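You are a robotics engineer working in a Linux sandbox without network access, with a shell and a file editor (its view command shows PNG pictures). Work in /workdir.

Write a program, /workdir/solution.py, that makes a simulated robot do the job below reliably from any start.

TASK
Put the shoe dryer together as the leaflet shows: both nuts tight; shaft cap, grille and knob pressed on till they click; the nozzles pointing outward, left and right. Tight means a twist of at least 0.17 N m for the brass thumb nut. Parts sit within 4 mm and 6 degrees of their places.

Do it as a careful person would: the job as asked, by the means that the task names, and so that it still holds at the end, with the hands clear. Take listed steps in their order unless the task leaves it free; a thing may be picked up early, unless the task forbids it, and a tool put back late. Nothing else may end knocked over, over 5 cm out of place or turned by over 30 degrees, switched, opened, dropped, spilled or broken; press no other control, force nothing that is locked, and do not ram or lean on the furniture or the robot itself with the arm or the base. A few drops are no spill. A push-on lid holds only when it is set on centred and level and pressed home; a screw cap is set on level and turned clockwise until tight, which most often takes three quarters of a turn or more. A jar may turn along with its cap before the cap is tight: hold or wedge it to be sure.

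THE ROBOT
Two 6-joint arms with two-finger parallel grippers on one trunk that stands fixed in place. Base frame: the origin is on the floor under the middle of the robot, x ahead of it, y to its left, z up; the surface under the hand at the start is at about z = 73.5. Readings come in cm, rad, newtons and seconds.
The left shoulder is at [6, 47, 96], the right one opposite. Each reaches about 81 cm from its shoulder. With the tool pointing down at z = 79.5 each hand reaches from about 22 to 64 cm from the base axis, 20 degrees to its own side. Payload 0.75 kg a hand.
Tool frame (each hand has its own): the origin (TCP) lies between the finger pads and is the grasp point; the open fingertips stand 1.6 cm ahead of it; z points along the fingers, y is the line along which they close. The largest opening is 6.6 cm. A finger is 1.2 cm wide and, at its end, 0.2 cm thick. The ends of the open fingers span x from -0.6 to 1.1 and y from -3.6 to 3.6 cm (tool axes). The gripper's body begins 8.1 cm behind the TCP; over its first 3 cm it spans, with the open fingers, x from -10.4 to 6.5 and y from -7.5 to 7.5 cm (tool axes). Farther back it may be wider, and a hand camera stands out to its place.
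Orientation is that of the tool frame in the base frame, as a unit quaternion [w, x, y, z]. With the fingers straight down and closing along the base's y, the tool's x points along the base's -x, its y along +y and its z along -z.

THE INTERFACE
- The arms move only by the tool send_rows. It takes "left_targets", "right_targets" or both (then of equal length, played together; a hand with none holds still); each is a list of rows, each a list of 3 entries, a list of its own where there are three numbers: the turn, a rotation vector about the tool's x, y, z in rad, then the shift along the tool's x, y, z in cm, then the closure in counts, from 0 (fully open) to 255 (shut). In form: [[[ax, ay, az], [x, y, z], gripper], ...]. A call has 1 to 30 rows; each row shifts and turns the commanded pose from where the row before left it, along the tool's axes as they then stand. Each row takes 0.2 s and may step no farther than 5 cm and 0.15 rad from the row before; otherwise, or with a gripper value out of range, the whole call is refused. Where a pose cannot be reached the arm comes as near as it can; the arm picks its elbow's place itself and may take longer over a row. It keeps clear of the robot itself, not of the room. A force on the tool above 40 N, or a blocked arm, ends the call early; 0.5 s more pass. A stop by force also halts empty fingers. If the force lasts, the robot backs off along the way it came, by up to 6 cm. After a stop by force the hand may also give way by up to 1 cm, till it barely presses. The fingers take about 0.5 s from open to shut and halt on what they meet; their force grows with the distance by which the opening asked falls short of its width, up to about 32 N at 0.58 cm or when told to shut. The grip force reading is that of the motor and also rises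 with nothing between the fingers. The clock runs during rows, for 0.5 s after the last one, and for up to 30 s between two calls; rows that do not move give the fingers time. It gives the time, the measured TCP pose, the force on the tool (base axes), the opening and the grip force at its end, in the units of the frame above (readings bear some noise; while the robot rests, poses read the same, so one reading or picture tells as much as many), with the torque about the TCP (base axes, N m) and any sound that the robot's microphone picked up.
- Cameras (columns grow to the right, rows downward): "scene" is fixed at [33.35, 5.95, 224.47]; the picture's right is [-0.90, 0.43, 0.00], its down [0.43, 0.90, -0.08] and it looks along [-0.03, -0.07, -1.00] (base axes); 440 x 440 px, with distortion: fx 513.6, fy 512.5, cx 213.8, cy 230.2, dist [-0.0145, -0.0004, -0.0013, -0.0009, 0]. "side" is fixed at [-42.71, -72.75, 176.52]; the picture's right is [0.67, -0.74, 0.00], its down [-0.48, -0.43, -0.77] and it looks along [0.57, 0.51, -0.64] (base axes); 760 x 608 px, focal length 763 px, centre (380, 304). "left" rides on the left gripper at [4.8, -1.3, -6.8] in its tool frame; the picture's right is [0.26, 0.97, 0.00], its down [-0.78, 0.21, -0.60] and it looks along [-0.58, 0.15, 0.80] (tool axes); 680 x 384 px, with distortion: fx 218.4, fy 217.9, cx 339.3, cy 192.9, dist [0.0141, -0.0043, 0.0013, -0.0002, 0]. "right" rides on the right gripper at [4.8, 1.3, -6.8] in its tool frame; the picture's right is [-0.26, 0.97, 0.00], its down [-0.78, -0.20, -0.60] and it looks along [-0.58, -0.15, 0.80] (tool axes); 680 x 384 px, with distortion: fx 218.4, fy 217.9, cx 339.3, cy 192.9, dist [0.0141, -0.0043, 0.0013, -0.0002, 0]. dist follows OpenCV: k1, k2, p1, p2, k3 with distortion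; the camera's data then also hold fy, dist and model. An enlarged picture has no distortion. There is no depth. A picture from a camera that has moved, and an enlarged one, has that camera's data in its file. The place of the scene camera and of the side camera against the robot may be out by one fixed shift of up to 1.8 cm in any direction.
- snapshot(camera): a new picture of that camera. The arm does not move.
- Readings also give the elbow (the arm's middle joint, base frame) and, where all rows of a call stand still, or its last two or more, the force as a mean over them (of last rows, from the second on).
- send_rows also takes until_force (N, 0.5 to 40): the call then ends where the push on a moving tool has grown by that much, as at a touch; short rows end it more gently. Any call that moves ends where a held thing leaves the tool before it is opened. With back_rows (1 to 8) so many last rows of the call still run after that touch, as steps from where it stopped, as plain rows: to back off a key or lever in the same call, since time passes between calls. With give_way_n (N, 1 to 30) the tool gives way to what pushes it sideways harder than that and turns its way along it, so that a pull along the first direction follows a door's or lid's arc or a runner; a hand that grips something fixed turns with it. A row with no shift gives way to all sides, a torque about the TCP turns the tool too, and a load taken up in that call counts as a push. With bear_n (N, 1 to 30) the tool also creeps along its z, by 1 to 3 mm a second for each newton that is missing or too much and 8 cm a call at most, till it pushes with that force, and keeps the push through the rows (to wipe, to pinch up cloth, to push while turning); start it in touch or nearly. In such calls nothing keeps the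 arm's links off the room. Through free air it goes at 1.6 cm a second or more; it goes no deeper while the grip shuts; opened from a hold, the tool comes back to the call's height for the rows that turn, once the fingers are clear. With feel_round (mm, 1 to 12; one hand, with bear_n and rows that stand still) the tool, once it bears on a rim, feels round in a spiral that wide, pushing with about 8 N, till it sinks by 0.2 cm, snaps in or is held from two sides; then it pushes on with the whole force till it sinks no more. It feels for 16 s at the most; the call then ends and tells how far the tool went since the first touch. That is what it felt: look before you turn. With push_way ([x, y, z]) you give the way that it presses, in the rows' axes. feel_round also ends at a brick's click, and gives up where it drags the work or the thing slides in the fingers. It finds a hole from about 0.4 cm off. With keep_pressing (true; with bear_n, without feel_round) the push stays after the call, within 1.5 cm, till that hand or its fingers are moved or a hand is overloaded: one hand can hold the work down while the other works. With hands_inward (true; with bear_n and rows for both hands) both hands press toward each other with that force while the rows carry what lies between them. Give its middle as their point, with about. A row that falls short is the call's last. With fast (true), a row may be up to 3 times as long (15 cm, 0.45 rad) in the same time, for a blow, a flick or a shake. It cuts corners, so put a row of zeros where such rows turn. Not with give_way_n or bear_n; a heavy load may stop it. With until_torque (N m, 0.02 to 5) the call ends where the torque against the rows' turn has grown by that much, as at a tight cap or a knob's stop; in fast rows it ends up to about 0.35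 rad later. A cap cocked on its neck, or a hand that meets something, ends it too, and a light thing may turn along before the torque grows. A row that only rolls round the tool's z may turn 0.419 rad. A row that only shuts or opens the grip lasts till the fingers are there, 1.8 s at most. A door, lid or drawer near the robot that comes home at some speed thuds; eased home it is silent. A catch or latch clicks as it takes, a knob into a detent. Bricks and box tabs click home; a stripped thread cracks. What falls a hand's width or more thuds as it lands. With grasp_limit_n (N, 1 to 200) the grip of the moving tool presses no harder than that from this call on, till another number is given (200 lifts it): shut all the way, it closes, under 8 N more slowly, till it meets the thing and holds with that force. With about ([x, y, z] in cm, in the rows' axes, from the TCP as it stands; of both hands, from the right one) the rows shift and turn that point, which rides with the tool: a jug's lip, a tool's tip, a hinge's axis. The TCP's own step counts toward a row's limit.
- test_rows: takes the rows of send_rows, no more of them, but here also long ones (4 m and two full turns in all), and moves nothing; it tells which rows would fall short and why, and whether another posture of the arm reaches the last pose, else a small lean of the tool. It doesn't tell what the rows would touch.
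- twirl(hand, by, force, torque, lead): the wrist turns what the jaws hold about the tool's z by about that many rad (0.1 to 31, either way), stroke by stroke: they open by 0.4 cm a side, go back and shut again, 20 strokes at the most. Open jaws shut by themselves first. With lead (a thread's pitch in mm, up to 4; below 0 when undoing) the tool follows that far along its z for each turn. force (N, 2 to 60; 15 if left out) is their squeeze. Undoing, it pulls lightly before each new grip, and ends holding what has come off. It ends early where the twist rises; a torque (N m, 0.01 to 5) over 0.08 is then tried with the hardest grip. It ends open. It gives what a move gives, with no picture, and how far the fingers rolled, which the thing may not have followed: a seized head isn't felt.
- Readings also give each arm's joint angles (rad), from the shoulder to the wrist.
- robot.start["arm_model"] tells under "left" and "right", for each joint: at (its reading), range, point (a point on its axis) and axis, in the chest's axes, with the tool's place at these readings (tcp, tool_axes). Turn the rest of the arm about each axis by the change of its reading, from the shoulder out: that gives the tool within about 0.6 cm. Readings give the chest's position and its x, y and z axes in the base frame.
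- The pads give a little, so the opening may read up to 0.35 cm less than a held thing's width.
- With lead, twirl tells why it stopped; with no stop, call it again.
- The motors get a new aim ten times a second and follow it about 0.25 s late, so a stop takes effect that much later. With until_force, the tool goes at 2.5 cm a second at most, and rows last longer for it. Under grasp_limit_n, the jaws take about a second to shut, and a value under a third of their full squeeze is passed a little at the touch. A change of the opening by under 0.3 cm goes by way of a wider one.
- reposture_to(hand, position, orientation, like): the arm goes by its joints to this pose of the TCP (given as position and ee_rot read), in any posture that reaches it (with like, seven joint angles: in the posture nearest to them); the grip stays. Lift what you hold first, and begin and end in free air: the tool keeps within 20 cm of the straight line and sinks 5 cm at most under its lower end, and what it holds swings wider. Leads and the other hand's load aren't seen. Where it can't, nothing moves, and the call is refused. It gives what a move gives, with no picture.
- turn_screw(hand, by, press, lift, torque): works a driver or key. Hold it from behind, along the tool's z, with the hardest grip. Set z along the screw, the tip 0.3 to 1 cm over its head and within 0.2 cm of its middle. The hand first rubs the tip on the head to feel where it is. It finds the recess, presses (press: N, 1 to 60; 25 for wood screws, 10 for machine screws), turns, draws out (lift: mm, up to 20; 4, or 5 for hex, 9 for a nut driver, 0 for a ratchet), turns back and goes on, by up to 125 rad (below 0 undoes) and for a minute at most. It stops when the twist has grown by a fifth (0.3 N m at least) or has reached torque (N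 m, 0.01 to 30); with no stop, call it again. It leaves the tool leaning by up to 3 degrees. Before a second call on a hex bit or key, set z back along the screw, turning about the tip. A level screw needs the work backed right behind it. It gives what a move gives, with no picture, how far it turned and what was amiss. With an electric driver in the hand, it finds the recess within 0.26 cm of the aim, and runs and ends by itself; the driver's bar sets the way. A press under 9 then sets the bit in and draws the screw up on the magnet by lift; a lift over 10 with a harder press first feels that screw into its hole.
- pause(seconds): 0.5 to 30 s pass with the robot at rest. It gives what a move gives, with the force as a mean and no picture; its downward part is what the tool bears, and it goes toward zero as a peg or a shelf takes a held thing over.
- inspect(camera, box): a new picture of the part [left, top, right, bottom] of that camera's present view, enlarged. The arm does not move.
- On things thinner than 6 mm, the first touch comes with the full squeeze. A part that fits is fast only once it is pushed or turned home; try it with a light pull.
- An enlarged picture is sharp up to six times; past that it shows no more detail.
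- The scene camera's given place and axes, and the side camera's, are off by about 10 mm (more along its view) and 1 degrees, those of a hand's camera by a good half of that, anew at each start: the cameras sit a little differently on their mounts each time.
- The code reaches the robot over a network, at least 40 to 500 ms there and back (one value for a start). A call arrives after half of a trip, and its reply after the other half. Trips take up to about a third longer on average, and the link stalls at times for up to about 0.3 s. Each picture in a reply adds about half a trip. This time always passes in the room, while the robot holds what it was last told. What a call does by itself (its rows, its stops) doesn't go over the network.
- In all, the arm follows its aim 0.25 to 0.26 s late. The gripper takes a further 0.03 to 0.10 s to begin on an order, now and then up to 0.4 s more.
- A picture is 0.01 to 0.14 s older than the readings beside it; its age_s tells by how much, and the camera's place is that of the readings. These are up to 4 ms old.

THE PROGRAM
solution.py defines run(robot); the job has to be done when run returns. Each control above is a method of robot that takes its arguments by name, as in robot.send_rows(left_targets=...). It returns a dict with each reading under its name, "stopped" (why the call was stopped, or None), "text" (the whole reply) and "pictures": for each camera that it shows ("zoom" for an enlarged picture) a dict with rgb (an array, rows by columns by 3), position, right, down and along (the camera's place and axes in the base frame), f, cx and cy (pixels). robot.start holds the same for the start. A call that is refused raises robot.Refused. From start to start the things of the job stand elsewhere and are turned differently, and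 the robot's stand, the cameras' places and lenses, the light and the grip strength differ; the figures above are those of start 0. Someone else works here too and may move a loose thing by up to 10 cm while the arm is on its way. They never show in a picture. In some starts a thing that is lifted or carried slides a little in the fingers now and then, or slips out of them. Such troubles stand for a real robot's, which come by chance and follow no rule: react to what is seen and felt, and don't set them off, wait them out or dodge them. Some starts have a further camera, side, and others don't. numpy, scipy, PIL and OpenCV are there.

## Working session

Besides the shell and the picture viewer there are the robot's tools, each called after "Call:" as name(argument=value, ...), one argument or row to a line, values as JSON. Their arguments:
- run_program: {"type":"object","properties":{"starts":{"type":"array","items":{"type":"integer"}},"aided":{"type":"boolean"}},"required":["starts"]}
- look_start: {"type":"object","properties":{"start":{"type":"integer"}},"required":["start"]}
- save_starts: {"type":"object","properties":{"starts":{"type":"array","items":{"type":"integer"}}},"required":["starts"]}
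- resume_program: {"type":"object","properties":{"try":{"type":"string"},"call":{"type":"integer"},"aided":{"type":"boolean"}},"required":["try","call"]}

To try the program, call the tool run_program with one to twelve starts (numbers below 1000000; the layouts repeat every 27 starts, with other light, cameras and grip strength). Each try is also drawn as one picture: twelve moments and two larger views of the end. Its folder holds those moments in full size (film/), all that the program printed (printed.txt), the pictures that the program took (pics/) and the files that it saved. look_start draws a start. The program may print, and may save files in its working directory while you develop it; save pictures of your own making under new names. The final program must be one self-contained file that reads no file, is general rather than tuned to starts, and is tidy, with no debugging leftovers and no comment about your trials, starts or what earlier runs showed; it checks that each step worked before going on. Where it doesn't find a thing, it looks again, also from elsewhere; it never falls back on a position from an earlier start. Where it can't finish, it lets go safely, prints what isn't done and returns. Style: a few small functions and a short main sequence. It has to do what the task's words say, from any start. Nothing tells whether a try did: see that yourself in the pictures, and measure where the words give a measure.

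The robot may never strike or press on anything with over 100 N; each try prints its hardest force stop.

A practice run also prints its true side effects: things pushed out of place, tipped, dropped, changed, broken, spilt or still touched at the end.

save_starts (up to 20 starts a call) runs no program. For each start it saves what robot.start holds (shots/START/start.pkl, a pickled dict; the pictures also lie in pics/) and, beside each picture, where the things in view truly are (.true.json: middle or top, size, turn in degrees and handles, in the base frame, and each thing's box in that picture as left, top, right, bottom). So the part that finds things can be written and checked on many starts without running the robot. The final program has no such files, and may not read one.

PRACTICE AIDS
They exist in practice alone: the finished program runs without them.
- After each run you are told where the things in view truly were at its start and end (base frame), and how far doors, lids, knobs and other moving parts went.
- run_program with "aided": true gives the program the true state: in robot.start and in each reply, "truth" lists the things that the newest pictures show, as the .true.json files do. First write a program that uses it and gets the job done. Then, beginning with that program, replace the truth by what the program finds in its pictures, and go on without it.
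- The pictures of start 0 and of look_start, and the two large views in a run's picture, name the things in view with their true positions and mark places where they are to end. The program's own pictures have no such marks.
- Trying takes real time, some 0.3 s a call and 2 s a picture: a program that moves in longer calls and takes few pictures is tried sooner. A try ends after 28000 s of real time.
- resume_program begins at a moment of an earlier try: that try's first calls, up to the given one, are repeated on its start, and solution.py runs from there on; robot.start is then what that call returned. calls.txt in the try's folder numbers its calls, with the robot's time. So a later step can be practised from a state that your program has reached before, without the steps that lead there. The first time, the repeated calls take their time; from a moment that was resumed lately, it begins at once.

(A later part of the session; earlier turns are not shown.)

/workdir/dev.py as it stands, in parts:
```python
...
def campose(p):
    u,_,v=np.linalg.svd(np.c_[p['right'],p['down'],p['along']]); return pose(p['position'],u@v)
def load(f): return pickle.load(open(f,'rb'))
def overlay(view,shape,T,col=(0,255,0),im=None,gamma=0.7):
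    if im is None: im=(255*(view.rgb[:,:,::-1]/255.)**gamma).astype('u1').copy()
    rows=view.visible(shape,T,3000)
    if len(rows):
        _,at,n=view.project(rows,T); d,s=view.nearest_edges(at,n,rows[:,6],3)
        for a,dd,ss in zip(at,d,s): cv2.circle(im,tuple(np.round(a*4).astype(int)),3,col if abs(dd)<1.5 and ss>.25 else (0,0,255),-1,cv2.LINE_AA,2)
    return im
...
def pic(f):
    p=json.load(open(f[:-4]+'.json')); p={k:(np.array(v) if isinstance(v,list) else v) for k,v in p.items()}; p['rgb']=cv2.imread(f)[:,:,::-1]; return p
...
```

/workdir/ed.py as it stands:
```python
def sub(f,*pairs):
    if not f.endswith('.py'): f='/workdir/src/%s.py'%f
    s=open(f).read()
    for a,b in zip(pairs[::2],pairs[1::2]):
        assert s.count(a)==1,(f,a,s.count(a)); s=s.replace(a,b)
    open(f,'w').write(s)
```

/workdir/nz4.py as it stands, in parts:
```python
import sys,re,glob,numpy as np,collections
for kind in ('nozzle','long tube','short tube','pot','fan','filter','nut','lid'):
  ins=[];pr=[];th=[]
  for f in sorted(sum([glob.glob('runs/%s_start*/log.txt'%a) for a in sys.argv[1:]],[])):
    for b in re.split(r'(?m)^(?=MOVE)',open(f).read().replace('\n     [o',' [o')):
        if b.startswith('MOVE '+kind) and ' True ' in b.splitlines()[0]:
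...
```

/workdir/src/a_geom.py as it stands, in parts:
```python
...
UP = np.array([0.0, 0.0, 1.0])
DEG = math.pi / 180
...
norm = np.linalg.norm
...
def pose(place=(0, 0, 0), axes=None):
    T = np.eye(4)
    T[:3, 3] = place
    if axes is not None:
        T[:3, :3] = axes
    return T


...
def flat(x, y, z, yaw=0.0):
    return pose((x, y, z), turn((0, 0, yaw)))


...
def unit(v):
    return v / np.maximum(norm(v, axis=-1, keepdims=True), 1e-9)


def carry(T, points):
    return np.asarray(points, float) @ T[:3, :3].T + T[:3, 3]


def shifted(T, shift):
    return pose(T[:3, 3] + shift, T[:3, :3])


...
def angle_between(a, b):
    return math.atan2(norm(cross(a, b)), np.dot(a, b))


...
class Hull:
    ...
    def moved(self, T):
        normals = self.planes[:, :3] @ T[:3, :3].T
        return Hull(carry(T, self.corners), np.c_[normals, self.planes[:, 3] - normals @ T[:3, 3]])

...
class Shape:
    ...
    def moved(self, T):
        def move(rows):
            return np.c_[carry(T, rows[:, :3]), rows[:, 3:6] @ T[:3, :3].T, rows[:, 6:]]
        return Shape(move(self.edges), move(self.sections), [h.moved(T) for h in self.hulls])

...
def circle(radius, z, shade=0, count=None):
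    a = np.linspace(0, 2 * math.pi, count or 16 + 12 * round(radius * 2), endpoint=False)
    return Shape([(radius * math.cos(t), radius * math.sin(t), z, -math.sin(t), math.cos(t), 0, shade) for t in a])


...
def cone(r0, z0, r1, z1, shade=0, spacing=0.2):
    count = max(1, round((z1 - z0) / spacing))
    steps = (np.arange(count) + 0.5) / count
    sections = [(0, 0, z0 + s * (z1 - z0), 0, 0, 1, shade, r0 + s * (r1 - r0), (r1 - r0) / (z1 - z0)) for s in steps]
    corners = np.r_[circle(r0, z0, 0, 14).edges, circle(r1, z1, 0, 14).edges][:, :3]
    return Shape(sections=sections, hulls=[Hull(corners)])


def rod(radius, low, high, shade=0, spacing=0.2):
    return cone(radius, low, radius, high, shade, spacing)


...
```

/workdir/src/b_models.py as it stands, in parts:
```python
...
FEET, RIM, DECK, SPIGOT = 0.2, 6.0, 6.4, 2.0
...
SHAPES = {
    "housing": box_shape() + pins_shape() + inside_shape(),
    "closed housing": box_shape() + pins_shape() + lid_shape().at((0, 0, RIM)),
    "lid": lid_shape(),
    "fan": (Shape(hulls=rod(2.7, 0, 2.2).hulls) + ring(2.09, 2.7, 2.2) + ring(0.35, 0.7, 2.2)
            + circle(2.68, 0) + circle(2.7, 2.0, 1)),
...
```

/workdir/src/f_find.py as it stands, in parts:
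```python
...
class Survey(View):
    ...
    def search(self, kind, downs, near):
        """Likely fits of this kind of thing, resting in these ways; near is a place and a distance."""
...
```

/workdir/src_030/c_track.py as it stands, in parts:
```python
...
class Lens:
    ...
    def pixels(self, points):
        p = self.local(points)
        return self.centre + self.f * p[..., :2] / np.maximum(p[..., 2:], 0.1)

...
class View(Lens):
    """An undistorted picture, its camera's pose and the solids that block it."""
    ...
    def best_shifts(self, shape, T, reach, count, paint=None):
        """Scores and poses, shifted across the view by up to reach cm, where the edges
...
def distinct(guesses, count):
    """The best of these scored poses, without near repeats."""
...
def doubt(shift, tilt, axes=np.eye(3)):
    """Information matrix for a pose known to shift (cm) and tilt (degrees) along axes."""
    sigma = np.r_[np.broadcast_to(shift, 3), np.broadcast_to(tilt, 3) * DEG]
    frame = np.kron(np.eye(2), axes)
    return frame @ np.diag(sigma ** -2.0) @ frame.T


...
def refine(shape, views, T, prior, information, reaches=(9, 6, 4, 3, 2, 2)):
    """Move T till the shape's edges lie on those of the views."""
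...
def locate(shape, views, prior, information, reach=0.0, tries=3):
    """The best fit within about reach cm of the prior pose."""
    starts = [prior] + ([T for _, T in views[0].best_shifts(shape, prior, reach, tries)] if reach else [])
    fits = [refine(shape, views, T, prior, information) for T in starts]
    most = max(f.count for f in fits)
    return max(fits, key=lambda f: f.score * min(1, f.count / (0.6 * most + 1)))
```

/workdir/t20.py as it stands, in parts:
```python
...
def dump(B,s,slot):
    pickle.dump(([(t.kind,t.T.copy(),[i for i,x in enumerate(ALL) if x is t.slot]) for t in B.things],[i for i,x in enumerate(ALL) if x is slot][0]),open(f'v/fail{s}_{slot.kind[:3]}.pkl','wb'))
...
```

View /workdir/v/a.png

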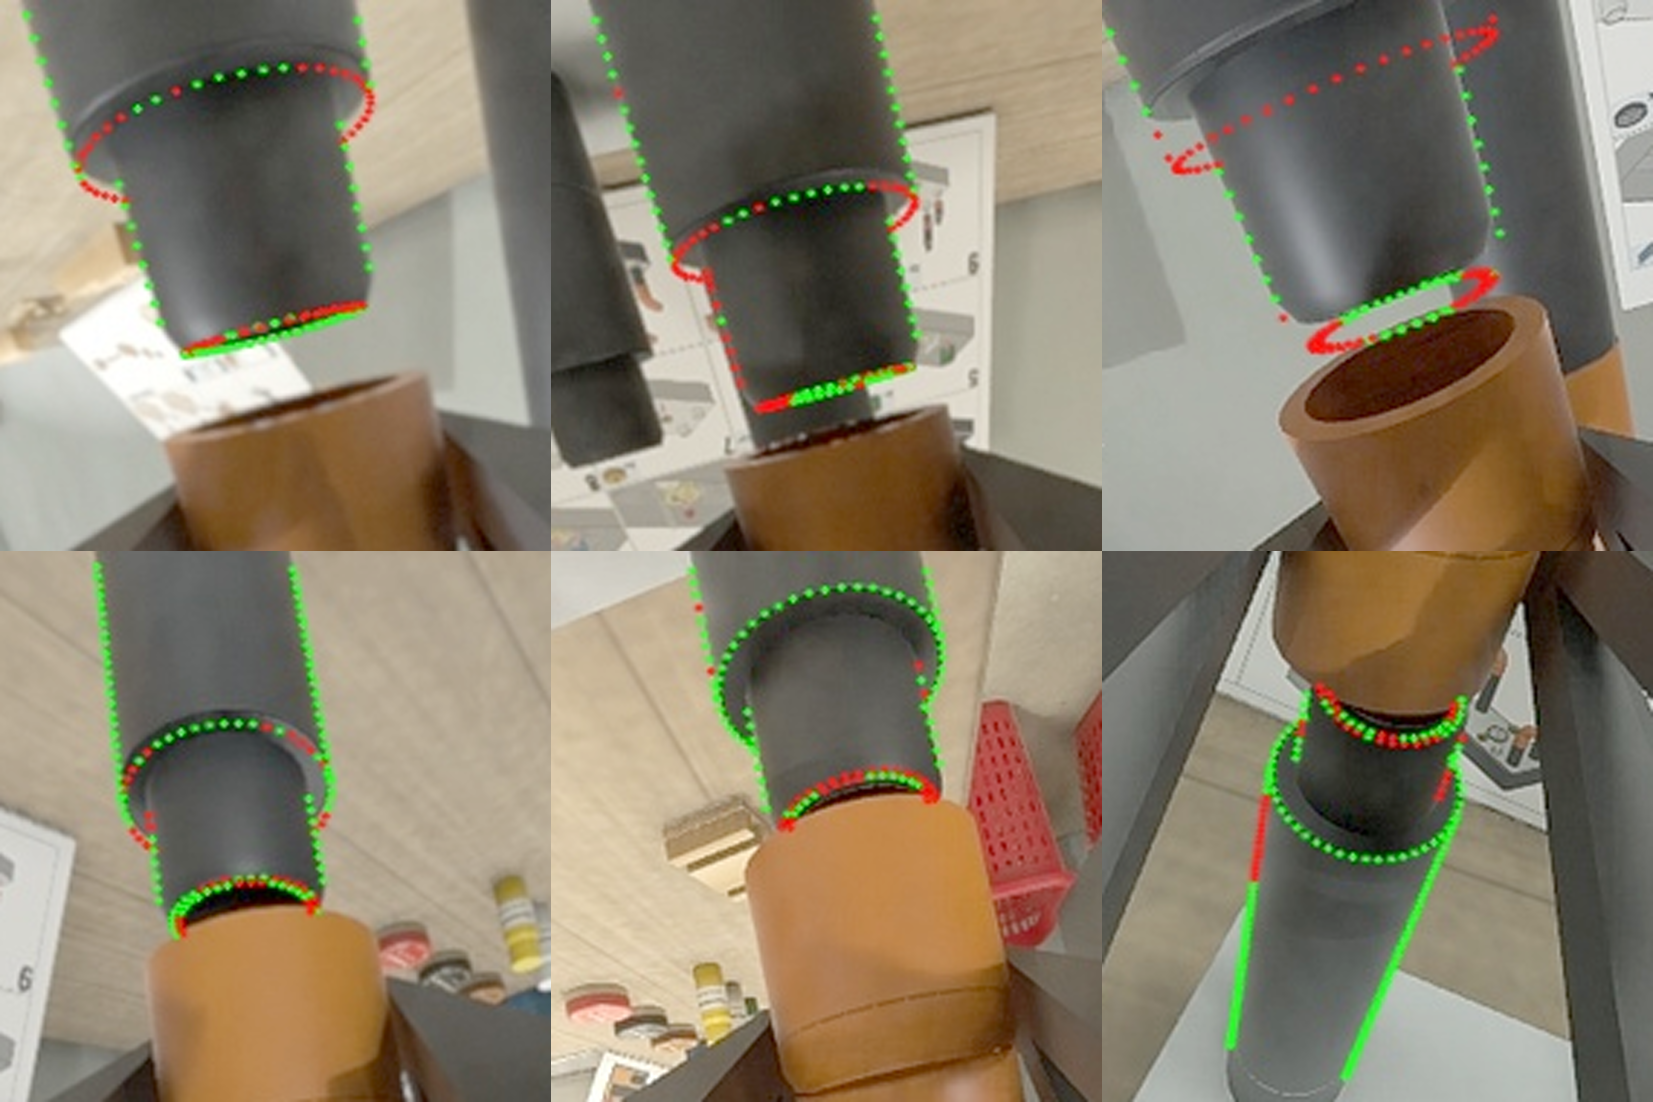

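```bash
cd /workdir && ls runs/032_start86/pics | sed -n '200,204p'; grep -n "^131[2-4]\b" runs/032_start86/calls.txt | cut -c1-200; grep -n "def rod" -A22 src/a_geom.py | head -60; python - <<'E'
import json,glob
d=json.load(open(glob.glob('/workdir/shots/0/pics/*scene*.true.json')[0]))
print(type(d), list(d)[:5])
for t in d.get('things',[]):
    if 'tube' in t['name'] or 'nozzle' in t['name']: print(t)
E
```

```text
1299_zoom.png
1300_zoom.json
1300_zoom.png
1302_zoom.json
1302_zoom.png
1312:1312 2172.6 s inspect
1313:1313 2174.0 s send_rows
1314:1314 2174.3 s inspect
219:def rod(radius, low, high, shade=0, spacing=0.2):
220-    return cone(radius, low, radius, high, shade, spacing)
221-
222-
223-def ring(inner, outer, z):
224-    """A level ring that is lighter than what lies beside it."""
225-    return circle(inner, z, -1) + circle(outer, z, 1)
226-
227-
228-def bead(edges, radius, shade=0):
229-    """A rounded edge whose middle line runs along the given edges."""
230-    rows = edges.edges
231-    return Shape(sections=np.c_[rows[:, :6], np.tile((shade, radius, 0), (len(rows), 1))])
232-
233-
234-def horn(knots, count=28):
235-    """A bent pipe through the knots (x, z, radius); also the pose of its mouth."""
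236-    curve = CubicSpline(np.linspace(0, 1, len(knots)), knots)
237-    steps = np.linspace(0, 1, count + 1)
238-    sections, frames = [], []
239-    for (x, z, r), (dx, dz, dr) in zip(curve(steps), curve(steps, 1)):
240-        frames.append(pose((x, 0, z), turn((0, math.atan2(dx, dz), 0))))
241-        sections.append((x, 0, z, *frames[-1][:3, 2], 0, r, dr / math.hypot(dx, dz)))
<class 'dict'> ['time_s', 'things']
{'name': 'long air tube', 'centre': [60.8, -31.9, 80.6], 'size': [3.4, 3.4, 14.2], 'yaw': 93.0, 'tilt': 0, 'foot_top_z': [73.5, 87.7], 'box': [54, 178, 79, 196]}
{'name': 'orange nozzle', 'centre': [42.1, -23.0, 77.9], 'size': [6.2, 3.4, 7.3], 'yaw': 180.0, 'tilt': 0, 'foot_top_z': [74.3, 81.6], 'box': [131, 183, 147, 198]}
{'name': 'long air tube', 'centre': [54.6, -23.8, 80.6], 'size': [3.4, 3.4, 14.2], 'yaw': -57.0, 'tilt': 0, 'foot_top_z': [73.5, 87.7], 'box': [87, 195, 109, 212]}
{'name': 'orange nozzle', 'centre': [34.3, -25.0, 77.1], 'size': [6.2, 3.4, 7.3], 'yaw': -85.0, 'tilt': 0, 'foot_top_z': [73.5, 80.8], 'box': [157, 161, 172, 184]}
{'name': 'short air tube', 'centre': [26.4, -28.9, 77.6], 'size': [3.4, 3.4, 8.2], 'yaw': -129.0, 'tilt': 0, 'foot_top_z': [73.5, 81.7], 'box': [174, 141, 188, 157]}
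{'name': 'orange nozzle', 'centre': [32.4, -44.1, 77.1], 'size': [6.2, 3.4, 7.3], 'yaw': 130.0, 'tilt': 0, 'foot_top_z': [73.5, 80.8], 'box': [132, 104, 150, 119]}
{'name': 'short air tube', 'centre': [61.6, -14.4, 77.6], 'size': [3.4, 3.4, 8.2], 'yaw': 8.0, 'tilt': 0, 'foot_top_z': [73.5, 81.7], 'box': [84, 238, 101, 250]}
{'name': 'orange nozzle', 'centre': [59.3, -48.9, 77.1], 'size': [6.2, 3.4, 7.3], 'yaw': 171.0, 'tilt': 0, 'foot_top_z': [73.5, 80.8], 'box': [41, 126, 59, 145]}
```

```bash
cd /workdir && sed -n '150,218p' src/a_geom.py; cat > t40.py <<'E'
from dev import *
import re,pickle
rows=pickle.load(open('v/rows.pkl','rb')); data=[]
def tube(height,sp=2.2,r=1.3,cl=0.45,ro=1.19,ri=1.0,R=1.7):
    sh=height-sp
    return (rod(R,0,sh-0.04,-1)+circle(R+.01,0,-1)+circle(R-.02,sh-0.04)+rod(r,sh,height-cl)+cone(r,height-cl,ro,height)+circle(ro,height)+circle(ri,height,-1))
if __name__=='__main__':
  for r in rows:
    run,o=r[2],r[5]; L=open('runs/%s/log.txt'%run).read()
    c=int(re.search(r'\[o%s\] c(\d+)'%o,L)[1]); mv=re.findall(r'MOVE nozzle.*',L.split('[o%s]'%o)[0])[-1]
    goal=np.array(re.findall(r'\[(.*?)\]',mv)[2].split(),float); h=14.2 if goal[2]>90 else 8.2
    f=glob.glob('runs/%s/pics/%03d_zoom.png'%(run,c))
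    if not f: continue
    p=pic(f[0]); V=View(p,campose(p)); T=pose((goal[0],goal[1],80.1)); top=carry(T,(0,0,h))
    th=angle_between(V.eye-top,UP)/DEG
    if th<48: continue
    s=tube(h); fits=[locate(s,[V],shifted(T,d*unit(V.eye-top)),doubt(1,3),2.0,4) for d in (0,-1,1)]
    fit=max(fits,key=lambda f:f.score)
    print(run,o,round(th),round(fit.score,2),fit.count,round(norm(V.eye-top),1))
    if fit.score>0.5: data.append((f[0],h,fit.T,th))
  pickle.dump(data,open('v/tubes.pkl','wb'))
E
python t40.py
```

```text
    def middle(self):
        return (self.corners.min(0) + self.corners.max(0)) / 2

    def radius(self):
        return norm(self.corners - self.middle, axis=1).max()

    def body(self):
        """Points spread through the inside."""
        points = np.random.default_rng(0).uniform(self.corners.min(0), self.corners.max(0), (1000, 3))
        return points[np.min([h.gap(points) for h in self.hulls], 0) < -0.08][:40]

    def contours(self, eye):
        """Points and tangents of all edges and outlines, as seen from eye."""
        centre, axis, shade, radius, taper = np.split(self.sections, [3, 6, 7, 8], axis=1)
        rise = ((eye - centre) * axis).sum(1, keepdims=True)
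        across = eye - centre - rise * axis
        cos = (radius + taper * rise) / np.maximum(norm(across, axis=1, keepdims=True), 1e-6)
        sin = np.sqrt(np.clip(1 - cos ** 2, 0, 1))
        rows = [self.edges]
        for side in (-1, 1):
            out = cos * unit(across) + side * sin * cross(axis, unit(across))
            point = centre + radius * out
            tangent = unit(cross(eye - point, out - taper * axis))
            rows.append(np.c_[point, tangent, shade][abs(cos[:, 0]) < 0.97])
        return np.concatenate(rows)


def circle(radius, z, shade=0, count=None):
    a = np.linspace(0, 2 * math.pi, count or 16 + 12 * round(radius * 2), endpoint=False)
    return Shape([(radius * math.cos(t), radius * math.sin(t), z, -math.sin(t), math.cos(t), 0, shade) for t in a])


def path(points, shade=0, spacing=0.25):
    shape = Shape()
    for a, b in itertools.pairwise(np.array(points, float)):
        count = max(1, round(norm(b - a) / spacing))
        shape += Shape([(*(a + (k + 0.5) / count * (b - a)), *unit(b - a), shade) for k in range(count)])
    return shape


def rectangle(x, y, z, shade=0, corner=0.0, spacing=0.25):
    """The level outline from -x to x and -y to y, its corners rounded."""
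    angles = np.linspace(0, math.pi / 2, 4 if corner else 1)
    points = [(a * (x - corner) + corner * math.cos(t), b * (y - corner) + corner * math.sin(t), z)
              for k, (a, b) in enumerate([(1, 1), (-1, 1), (-1, -1), (1, -1)]) for t in angles + k * math.pi / 2]
    return path(points + points[:1], shade, spacing)


def solid(*spans):
    return Shape(hulls=[Hull(np.array(list(itertools.product(*spans)), float))])


def block(x, y, low, high, shade=0, spacing=0.25):
    shape = solid((-x, x), (-y, y), (low, high)) + rectangle(x, y, high, shade, 0, spacing)
    for a, b in itertools.product((-x, x), (-y, y)):
        shape += path([(a, b, low), (a, b, high)], 0, spacing)
    return shape


def cone(r0, z0, r1, z1, shade=0, spacing=0.2):
    count = max(1, round((z1 - z0) / spacing))
    steps = (np.arange(count) + 0.5) / count
    sections = [(0, 0, z0 + s * (z1 - z0), 0, 0, 1, shade, r0 + s * (r1 - r0), (r1 - r0) / (z1 - z0)) for s in steps]
    corners = np.r_[circle(r0, z0, 0, 14).edges, circle(r1, z1, 0, 14).edges][:, :3]
    return Shape(sections=sections, hulls=[Hull(corners)])


029_start28 250 87 0.0 0 13.6
029_start31 235 58 0.54 187 25.9
029_start31 259 62 0.0 0 94.2
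029_start31 270 102 0.32 37 38.4
030_start34 278 92 0.0 0 13.2
030_start34 289 51 0.32 82 18.6
030_start36 261 97 0.0 0 41.5
030_start41 238 55 0.0 0 11.0
030_start41 260 53 0.0 0 24.5
030_start43 351 85 0.0 0 20.2
030_start52 300 102 0.0 0 25.7
030_start55 413 57 0.94 39 26.0
032_start158 249 66 0.0 0 21.0
032_start159 266 94 0.63 120 11.8
032_start159 288 52 0.82 192 21.9
032_start159 299 50 0.64 175 13.5
032_start81 238 49 0.0 0 24.5
032_start84 257 89 0.0 0 22.2
032_start86 336 54 0.3 205 10.8
032_start91 244 101 0.0 0 26.4
```

```bash
cd /workdir && cat runs/032_start86/pics/1299_zoom.json; echo; sed -n '1296,1303p' runs/032_start86/calls.txt; python - <<'E'
s=open('/workdir/t40.py').read()
s=s.replace("""    f=glob.glob('runs/%s/pics/%03d_zoom.png'%(run,c))
    if not f: continue
""","""    ov=cv2.resize(cv2.imread('runs/%s/o/%s.jpg'%(run,o),0),(68,38),interpolation=cv2.INTER_AREA).astype(float)
    f=[g for k in range(c-40,c+40) for g in glob.glob('runs/%s/pics/%03d_zoom.png'%(run,k))]
    d=[abs(255*(cv2.resize(cv2.imread(g,0),(68,38),interpolation=cv2.INTER_AREA)/255)**0.7-ov).mean() for g in f]
    if not f or min(d)>4: continue
    f=[f[np.argmin(d)]]
""").replace("print(run,o,","print(run,o,c,f[0][-13:],")
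open('/workdir/t40.py','w').write(s)
E
python t40.py
```

```text
{"position": [41.01, 5.65, 107.5], "right": [0.8917, -0.4134, -0.1845], "down": [-0.4369, -0.8927, -0.1114], "along": [-0.1186, 0.1799, -0.9765], "f": 218.1, "cx": 338.8, "cy": 194.2, "age_s": 0.024}
1296 2138.6 s inspect
1297 2139.0 s inspect
1298 2151.4 s send_rows
1299 2151.8 s inspect
1300 2153.2 s send_rows
1301 2153.5 s inspect
1302 2155.0 s send_rows
1303 2157.8 s send_rows
```

```bash
cd /workdir && ls runs/032_start86/pics/*.png | wc -l; grep -c inspect runs/032_start86/calls.txt; ls runs/032_start86/pics | grep png | sort -n | tr '\n' ' ' | sed 's/_zoom.png//g' | cut -c1-1500; grep "o314\]" runs/032_start86/log.txt; grep -n "inspect" runs/032_start86/calls.txt | sed -n '1,12p' | tr '\n' ' '
```

```text
599
595
000_left.png 000_right.png 000_scene.png 000_side.png 007 008 009 010 011 012 013 014 016 017 018 019 020 023 026 031 033 037 038 039 040 041 042 043 044 045 048 050 057 060 071 074 076 084 087 098 101 103 110 113 126 131 133 140 143 152 157 168 171 174 176 184 186 188 190 208 212 213 215 217 224 226 227 229 252 255 257 263 265 266 268 283 288 290 291 294 302 303 305 307 309 315 316 318 325 326 328 330 332 343 345 347 350 351 353 356 367 371 372 375 377 384 386 387 389 401 410 414 415 417 419 427 430 431 433 475 479 480 484 486 492 495 496 498 513 517 518 520 523 525 533 537 539 555 559 565 567 574 577 578 580 605 609 610 613 615 626 635 643 654 662 671 678 702 710 716 728 738 739 742 744 750 752 762 765 767 773 775 776 778 795 799 800 806 808 819 828 840 849 874 882 893 901 908 914 923 932 933 938 940 941 942 943 944 945 946 947 948 950 952 958 960 961 963 975 977 979 986 988 989 991 1007 1008 1010 1022 1024 1030 1033 1034 1037 1059 1063 1064 1066 1068 1074 1077 1078 1080 1104 1108 1109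 1112 1114 1120 1122 1123 1125 1157 1161 1162 1164 1166 1172 1174 1175 1177 1196 1200 1201 1203 1205 1211 1214 1215 1217 1244 1245 1247 1262 1263 1265 1281 1282 1284 1299 1300 1302 1317 1318 1320 1333 1335 1337 1340 1350 1352 1353 1354 1355 1356 1357 1358 1359 1360 1362 1364 1371 1374 1375 1377 1395 1397 1398 1400 1423 1427 1428 1430 1431 1436 1438 1439 1440 1441 1442 1443 1444 1445 1446 1448 1450 1456 1458 1459 1461 1497 1501 1502 1506 1507 1511 1513 1514 1515 1516 1517 1518 1519 1520 1521 15
     [o314] c1314
5:5 15.8 s inspect 6:6 17.1 s inspect 7:7 17.6 s inspect 8:8 18.9 s inspect 9:9 19.5 s inspect 10:10 20.0 s inspect 11:11 20.4 s inspect 12:12 20.8 s inspect 13:13 21.2 s inspect 14:14 21.6 s inspect 15:15 22.0 s inspect 16:16 22.5 s inspect 
```

```bash
cd /workdir && python - <<'E'
s=open('/workdir/t40.py').read()
a=s.index("    ov=cv2.resize"); b=s.index("    p=pic(")
s=s[:a]+"    f=[raw(run,c)]\n"+s[b:]
s=s.replace("if __name__","""def raw(run,c):
    ins=[int(l.split()[0]) for l in open('runs/%s/calls.txt'%run) if 'inspect' in l]
    fs=sorted(glob.glob('runs/%s/pics/*_zoom.png'%run),key=lambda f:int(f.split('/')[-1].split('_')[0]))
    return fs[ins.index(c)]
if __name__""")
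open('/workdir/t40.py','w').write(s)
E
python t40.py
```

```text
029_start28 283 1195 1255_zoom.png 78 0.7 130 8.5
029_start46 240 1041 1100_zoom.png 68 0.24 150 9.6
029_start46 262 1132 1192_zoom.png 48 0.14 260 10.5
029_start46 278 1203 1264_zoom.png 55 0.49 158 10.3
029_start46 300 1273 1335_zoom.png 95 0.6 81 9.1
030_start29 328 1385 1447_zoom.png 81 0.54 166 8.4
030_start34 404 1646 1712_zoom.png 84 0.78 107 8.0
030_start41 276 1171 1232_zoom.png 87 0.66 143 8.8
030_start43 312 1351 1413_zoom.png 58 0.45 156 9.3
030_start43 335 1453 1516_zoom.png 54 0.55 159 9.9
030_start55 413 1692 1753_zoom.png 70 0.65 125 9.0
032_start156 243 1055 1112_zoom.png 57 0.63 190 9.6
032_start158 216 919 /979_zoom.png 75 0.68 132 8.5
032_start84 257 1137 1196_zoom.png 61 0.45 187 9.4
032_start84 290 1264 1325_zoom.png 69 0.65 175 9.3
032_start86 314 1314 1377_zoom.png 61 0.57 181 9.3
032_start86 366 1536 1602_zoom.png 59 0.18 172 9.6
032_start91 266 1294 1358_zoom.png 58 0.43 190 9.9
032_start93 241 1150 1211_zoom.png 65 0.63 149 8.8
032_start98 370 1653 1718_zoom.png 57 0.52 168 9.9
032_start98 381 1694 1759_zoom.png 51 0.45 219 9.6
```

```bash
cd /workdir && rm -f v/a.png && cat > t41.py <<'E'
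from t40 import *
data=load('v/tubes.pkl'); Vs=[]
for f,h,T,th in data: p=pic(f); Vs.append(View(p,campose(p)))
def ev(**k):
    sc=[]
    for V,(f,h,T,th) in zip(Vs,data):
        s=tube(h,**k); sc.append(refine(s,[V],T,T,doubt(1,3),(6,4,3,2,2,2)).score)
    return np.mean(sc)
best=dict(sp=2.2,r=1.3,cl=0.45,ro=1.19,ri=1.0)
for it in range(2):
  for k,vals in (('sp',(2.0,2.1,2.15,2.2,2.25,2.3,2.35,2.4)),('r',(1.24,1.27,1.3,1.33,1.36)),('ro',(1.1,1.14,1.17,1.2,1.23,1.26)),('cl',(0.2,0.3,0.45,0.6)),('ri',(0.94,0.98,1.02,1.06,1.1))):
    r=[ev(**dict(best,**{k:v})) for v in vals]; best[k]=vals[np.argmax(r)]; print(k,vals,np.round(r,3).tolist())
ims=[]
for V,(f,h,T,th) in list(zip(Vs,data))[:12]:
    s=tube(h,**best); fit=refine(s,[V],T,T,doubt(1,3),(6,4,3,2,2,2)); im=overlay(V,s,fit.T,gamma=.5)
    u,v=np.clip(V.pixels(carry(fit.T,(0,0,h-1))),(80,80),(600,305)).astype(int)
    ims.append(cv2.resize(im[v-80:v+80,u-80:u+80],None,fx=2.5,fy=2.5,interpolation=cv2.INTER_CUBIC))
cv2.imwrite('v/a.png',np.vstack([np.hstack(ims[k:k+4]) for k in (0,4,8)]))
E
python t41.py
```

```text
sp (2.0, 2.1, 2.15, 2.2, 2.25, 2.3, 2.35, 2.4) [0.557, 0.589, 0.613, 0.628, 0.618, 0.602, 0.587, 0.576]
r (1.24, 1.27, 1.3, 1.33, 1.36) [0.59, 0.616, 0.628, 0.611, 0.58]
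ro (1.1, 1.14, 1.17, 1.2, 1.23, 1.26) [0.633, 0.641, 0.635, 0.623, 0.6, 0.567]
cl (0.2, 0.3, 0.45, 0.6) [0.642, 0.643, 0.641, 0.635]
ri (0.94, 0.98, 1.02, 1.06, 1.1) [0.629, 0.641, 0.64, 0.639, 0.645]
sp (2.0, 2.1, 2.15, 2.2, 2.25, 2.3, 2.35, 2.4) [0.574, 0.618, 0.635, 0.645, 0.63, 0.623, 0.613, 0.6]
r (1.24, 1.27, 1.3, 1.33, 1.36) [0.622, 0.641, 0.645, 0.633, 0.608]
ro (1.1, 1.14, 1.17, 1.2, 1.23, 1.26) [0.64, 0.645, 0.634, 0.614, 0.591, 0.571]
cl (0.2, 0.3, 0.45, 0.6) [0.643, 0.645, 0.642, 0.637]
ri (0.94, 0.98, 1.02, 1.06, 1.1) [0.629, 0.641, 0.64, 0.639, 0.645]
```

View /workdir/v/a.png

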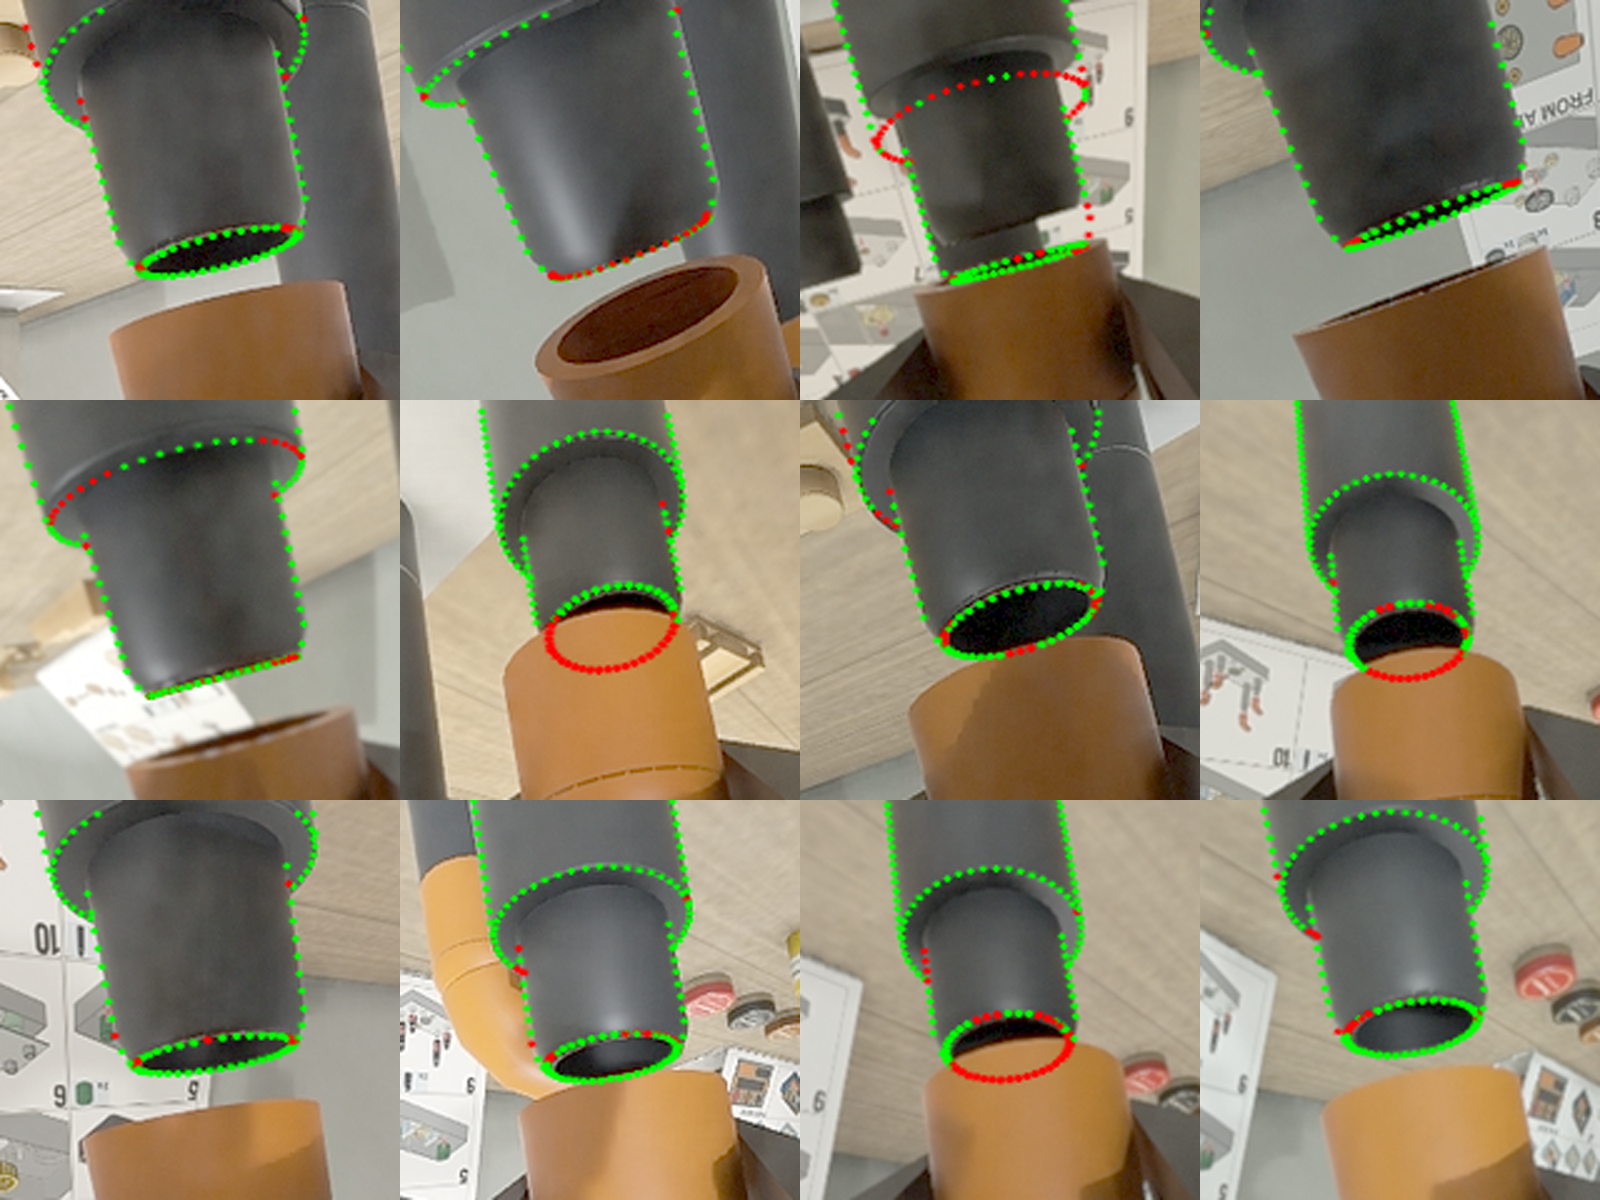

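```bash
cd /workdir && cp -r src src_032 && python - <<'E'
from ed import sub
sub('b_models','''FEET, RIM, DECK, SPIGOT = 0.2, 6.0, 6.4, 2.0''','''FEET, RIM, DECK, SPIGOT = 0.2, 6.0, 6.4, 2.2''')
sub('b_models','''            + rod(1.3, shoulder, height - 0.3) + circle(1.14, height) + circle(1.03, height, -1))''','''            + rod(1.3, shoulder, height - 0.3) + cone(1.3, height - 0.3, 1.15, height)
            + circle(1.15, height) + circle(1.0, height, -1))''')
sub('h_bench','flat(x, y, z - 2.3,','flat(x, y, z - SPIGOT,')
E
grep -n SPIGOT\\b src/*.py | cut -c1-120
cat > t42.py <<'E'
from t40 import *
out=[]
for f in sorted(glob.glob('runs/03[02]_start*/log.txt')):
    run=f.split('/')[1]; L=open(f).read().replace('\n     [o',' [o')
    for b in re.split(r'(?m)^(?=MOVE)',L):
        if not(b.startswith('MOVE nozzle') and ' True ' in b.splitlines()[0]) or 'Trouble' in b.split('== done')[0]: continue
        m=re.findall(r'hold .* c(\d+)\n   in ',b)
        if not m: continue
        goal=np.array(re.findall(r'\[(.*?)\]',b.splitlines()[0])[2].split(),float); h=14.2 if goal[2]>90 else 8.2
        fn=raw(run,int(m[-1])); p=pic(fn); cam=campose(p); V=View(p,cam)
        th=angle_between(V.eye-goal,UP)/DEG
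        if th<28: continue
        s=SHAPES['nozzle']; g=[]
        paint=(lambda c:((c[...,0]>1.25*c[...,1])&(c[...,0]>2*c[...,2])&(c[...,0]>50)).astype(np.float32))(V.rgb.astype(float))
        for yaw in range(0,360,10):
            for d in (-1,0,1): g+=V.best_shifts(s,shifted(flat(*goal,yaw*DEG),d*unit(V.eye-goal)),2.0,1,paint)
        fit=max((refine(s,[V],T,T,doubt(1,4)) for _,T in distinct(g,12)),key=lambda f:f.score*min(1,f.count/100))
        ts=SHAPES['long tube' if h>10 else 'short tube']; V.blockers=[x.moved(fit.T) for x in s.hulls]
        T=fit.T@pose((0,0,2.2-h)); ft=locate(ts,[V],T,doubt(1,3),0.5)
        if fit.score>.45 and ft.score>.5 and ft.count>60:
            d=fit.T[:3,3]-carry(ft.T,(0,0,h-2.2)); sight=unit(goal-V.eye)
            print(run,round(th),round(fit.score,2),round(ft.score,2),ft.count,'along',round(d@sight,2),'rest',round(norm(d-d@sight*sight),2),round(norm(V.eye-goal),1)); out.append((fn,h,fit.T,ft.T,th,d@sight))
print(np.median([o[5] for o in out]),np.std([o[5] for o in out])); pickle.dump(out,open('v/seated.pkl','wb'))
E
timeout 550 python t42.py
```

```text
src/b_models.py:5:FEET, RIM, DECK, SPIGOT = 0.2, 6.0, 6.4, 2.2
src/b_models.py:77:    shoulder = height - SPIGOT
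src/h_bench.py:16:    "nozzle": [Slot("nozzle", flat(x, y, z - SPIGOT, math.pi * (x < 0)), z)
030_start29 28 0.71 0.74 165 along -0.26 rest 0.09 9.9
030_start34 29 0.78 0.83 108 along 0.05 rest 0.04 9.1
030_start36 33 0.48 0.86 173 along 0.22 rest 0.41 9.5
030_start41 29 0.66 0.79 164 along -0.29 rest 0.09 10.2
030_start41 90 0.66 0.78 65 along 0.15 rest 0.13 8.8
030_start43 33 0.74 0.79 93 along 0.1 rest 0.01 10.5
030_start43 34 0.72 0.78 71 along 0.18 rest 0.03 8.7
030_start49 32 0.72 0.78 73 along 0.21 rest 0.02 10.5
030_start55 30 0.74 0.82 96 along -0.11 rest 0.05 10.9
032_start156 30 0.71 0.85 141 along -0.26 rest 0.06 9.6
032_start159 38 0.54 0.82 63 along -0.03 rest 0.02 9.5
032_start81 32 0.7 0.82 91 along -0.01 rest 0.04 9.7
032_start84 64 0.61 0.87 95 along 0.2 rest 0.05 9.4
032_start91 40 0.72 0.78 62 along 0.13 rest 0.03 9.9
032_start93 31 0.57 0.62 110 along 0.48 rest 0.12 11.1
032_start96 38 0.62 0.8 109 along -0.01 rest 0.04 9.5
032_start96 31 0.68 0.82 165 along -0.09 rest 0.07 10.2
0.04835255496540997 0.1965832084927326
```

```bash
cd /workdir && python - <<'E'
import re,glob,numpy as np
for f in sorted(glob.glob('runs/032_start*/log.txt')):
    w={}
    for b in re.split(r'(?m)^(?=MOVE)',open(f).read()):
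        m=re.match(r'MOVE (\w+ ?\w*) (left|right)',b); h=re.search(r'hold \S+ \S+ (\S+)',b)
        if m and h and ('tube' in m[1] or 'nozzle' in m[1]): w.setdefault(('tube' if 'tube' in m[1] else 'nozzle',m[2]),[]).append(float(h[1]))
    print(f[9:18],{k[0][0]+k[1][0]:v for k,v in w.items()})
E
rm -f v/a.png; cat > t43.py <<'E'
from t40 import *
ims=[]; s=SHAPES['nozzle']
for f,h,T,th in load('v/tubes.pkl')[:12]:
    p=pic(f); V=View(p,campose(p)); goal=carry(T,(0,0,h+0.9)); g=[]
    paint=(lambda c:((c[...,0]>1.25*c[...,1])&(c[...,0]>2*c[...,2])&(c[...,0]>30)).astype(np.float32))(V.rgb.astype(float))
    for yaw in range(0,360,10):
        for d in (-1,0,1): g+=V.best_shifts(s,shifted(pose(goal,T[:3,:3])@flat(0,0,0,yaw*DEG),d*unit(V.eye-goal)),1.0,1,paint)
    fit=max((refine(s,[V],S,S,doubt(1,4)) for _,S in distinct(g,12)),key=lambda f:f.score*min(1,f.count/100))
    im=overlay(V,s,fit.T,gamma=.5); u,v=np.clip(V.pixels(carry(fit.T,(0,0,2.5))),(100,100),(580,285)).astype(int)
    ims.append(cv2.resize(im[v-100:v+100,u-100:u+100],None,fx=2,fy=2,interpolation=cv2.INTER_CUBIC))
cv2.imwrite('v/a.png',np.vstack([np.hstack(ims[k:k+4]) for k in (0,4,8)]))
E
python t43.py
```

```text
start156/ {'tr': [3.24, 3.24, 3.28, 3.24], 'nr': [3.3, 3.29, 3.29, 3.3, 3.2]}
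start158/ {'tl': [3.25], 'tr': [3.25, 3.22, 3.28], 'nr': [3.2, 3.28, 3.27, 3.18]}
start159/ {'tr': [3.28, 3.26, 3.27, 3.25, 3.23], 'nr': [3.32, 3.45, 3.29, 3.3, 3.2, 3.23]}
start81/l {'tr': [3.28, 3.25, 3.26, 3.25], 'nr': [3.21, 3.28, 3.21, 3.31]}
start84/l {'tr': [3.29, 3.23, 3.26, 3.27], 'nr': [3.17, 3.23, 3.29, 3.22], 'nl': [3.2]}
start86/l {'tr': [3.25, 3.27, 3.2, 3.27, 3.26, 3.25], 'nr': [3.22, 3.26, 3.28, 3.26, 3.29]}
start87/l {'tr': [3.23, 3.24, 3.23, 3.23, 3.24], 'tl': [3.25], 'nr': [3.3, 3.17, 3.29, 3.19, 3.22]}
start91/l {'tl': [3.25], 'tr': [3.24, 3.27, 3.2], 'nr': [3.3, 3.27, 3.2, 2.68], 'nl': [3.29, 3.2]}
start93/l {'tr': [3.24, 3.24, 3.25, 3.26], 'nr': [3.2, 3.27, 3.18, 3.3]}
start96/l {'tr': [3.22, 3.23, 3.26, 3.22, 3.27], 'nr': [3.16, 3.19, 3.26, 2.74]}
start98/l {'tr': [3.24, 3.25, 3.26, 3.26, 3.24], 'nr': [3.2, 3.2, 3.28, 3.25, 2.48]}
start99/l {}
```

View /workdir/v/a.png

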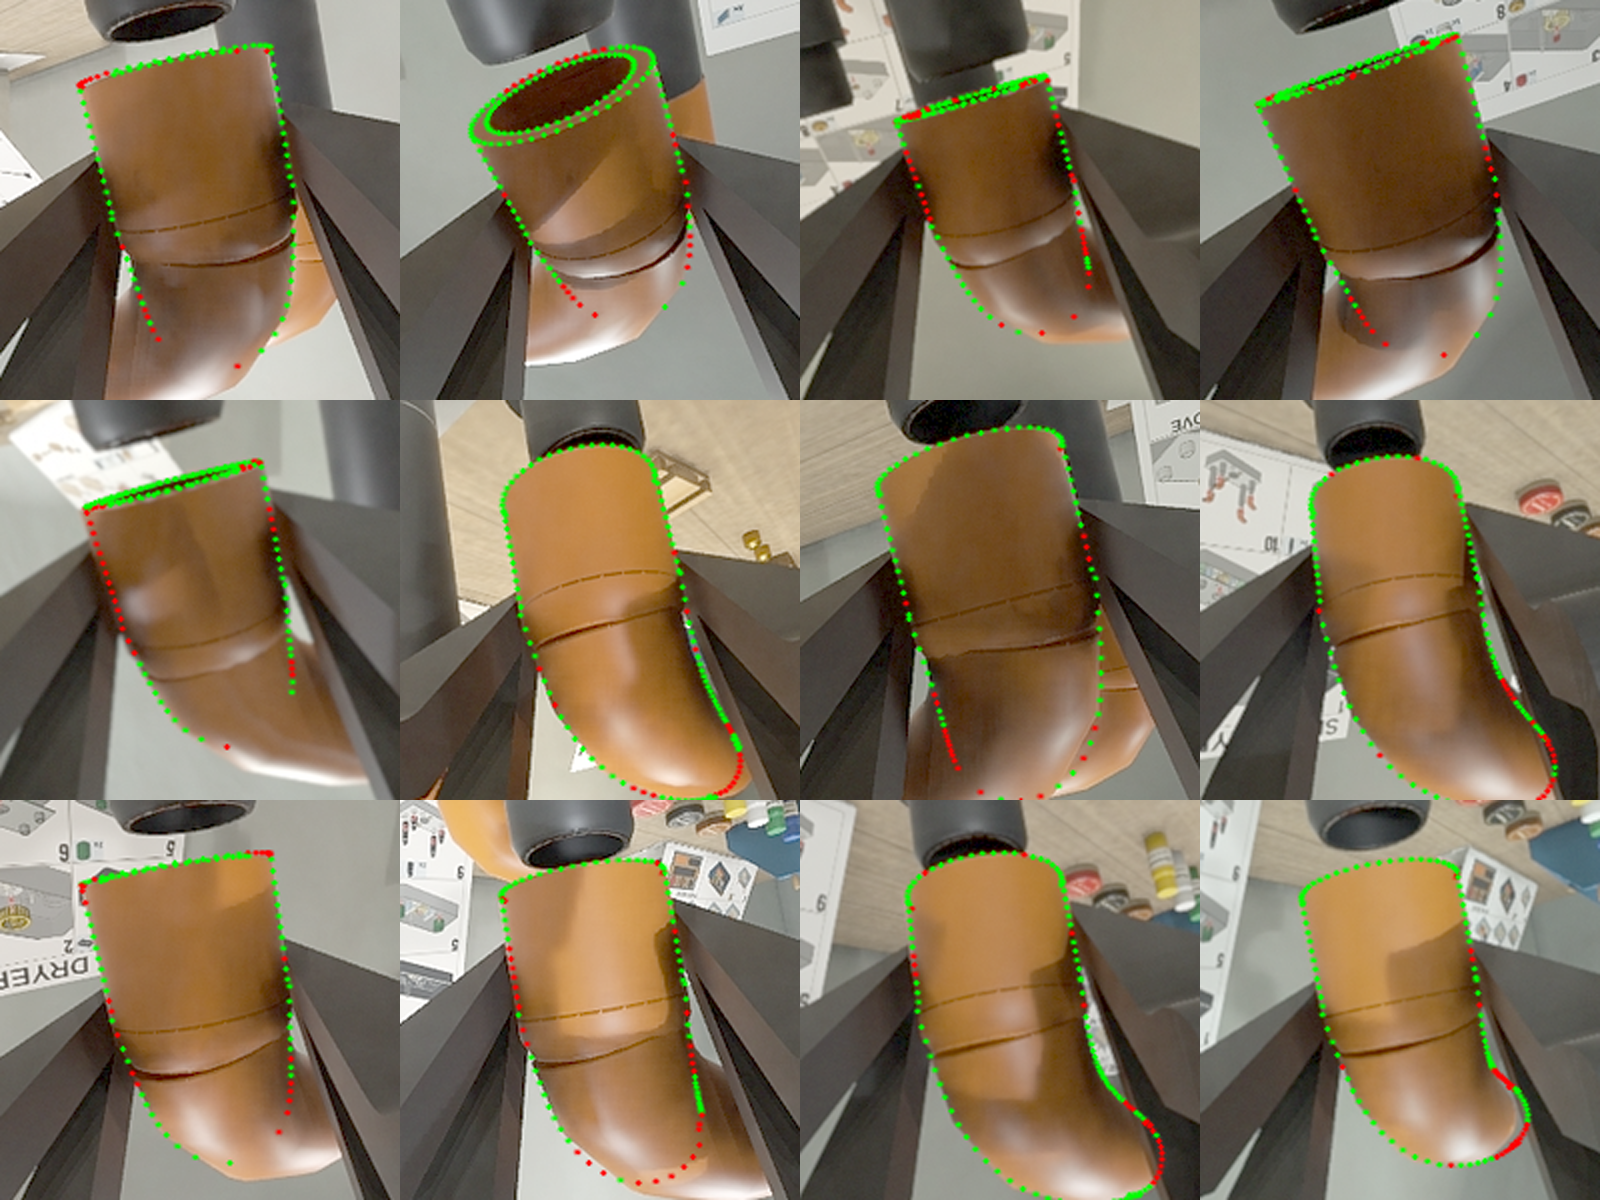

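```bash
cd /workdir && nproc && cat > t44.py <<'E'
from t40 import *
from multiprocessing import Pool
def one(a):
    run,c,goal=a; fn=raw(run,c); p=pic(fn); V=View(p,campose(p)); s=SHAPES['nozzle']; g=[]
    paint=(lambda c:((c[...,0]>1.25*c[...,1])&(c[...,0]>2*c[...,2])&(c[...,0]>30)).astype(np.float32))(V.rgb.astype(float))
    for yaw in range(0,360,12):
        for d in (-0.7,0.7): g+=V.best_shifts(s,shifted(flat(*goal,yaw*DEG),d*unit(V.eye-goal)),2.0,1,paint)
    fit=max((refine(s,[V],T,T,doubt(1,4)) for _,T in distinct(g,10)),key=lambda f:f.score*min(1,f.count/100),default=None)
    if fit and fit.score>.45: return fn,fit.T,fit.score
jobs=[]
for f in sorted(glob.glob('runs/03[02]_start*/log.txt')):
    run=f.split('/')[1]; L=open(f).read().replace('\n     [o',' [o')
    for b in re.split(r'(?m)^(?=MOVE)',L):
        if not(b.startswith('MOVE nozzle') and ' True ' in b.splitlines()[0]) or 'Trouble' in b.split('== done')[0]: continue
        goal=np.array(re.findall(r'\[(.*?)\]',b.splitlines()[0])[2].split(),float)
        m=re.findall(r'seat .* c(\d+)\n      0',b); t=re.findall(r'track nozzle.* c(\d+)\n  FINAL',b)
        if m: jobs.append((run,int(m[-1]),goal+3.1*UP))
        if t: jobs.append((run,int(t[-1]),goal))
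with Pool(4) as P_: out=[o for o in P_.map(one,jobs) if o]
print(len(jobs),len(out),np.mean([o[2] for o in out])); pickle.dump(out,open('v/nozz.pkl','wb'))
E
OMP_NUM_THREADS=1 timeout 560 python t44.py
```

```text
2
152 131 0.6273602449802396
```

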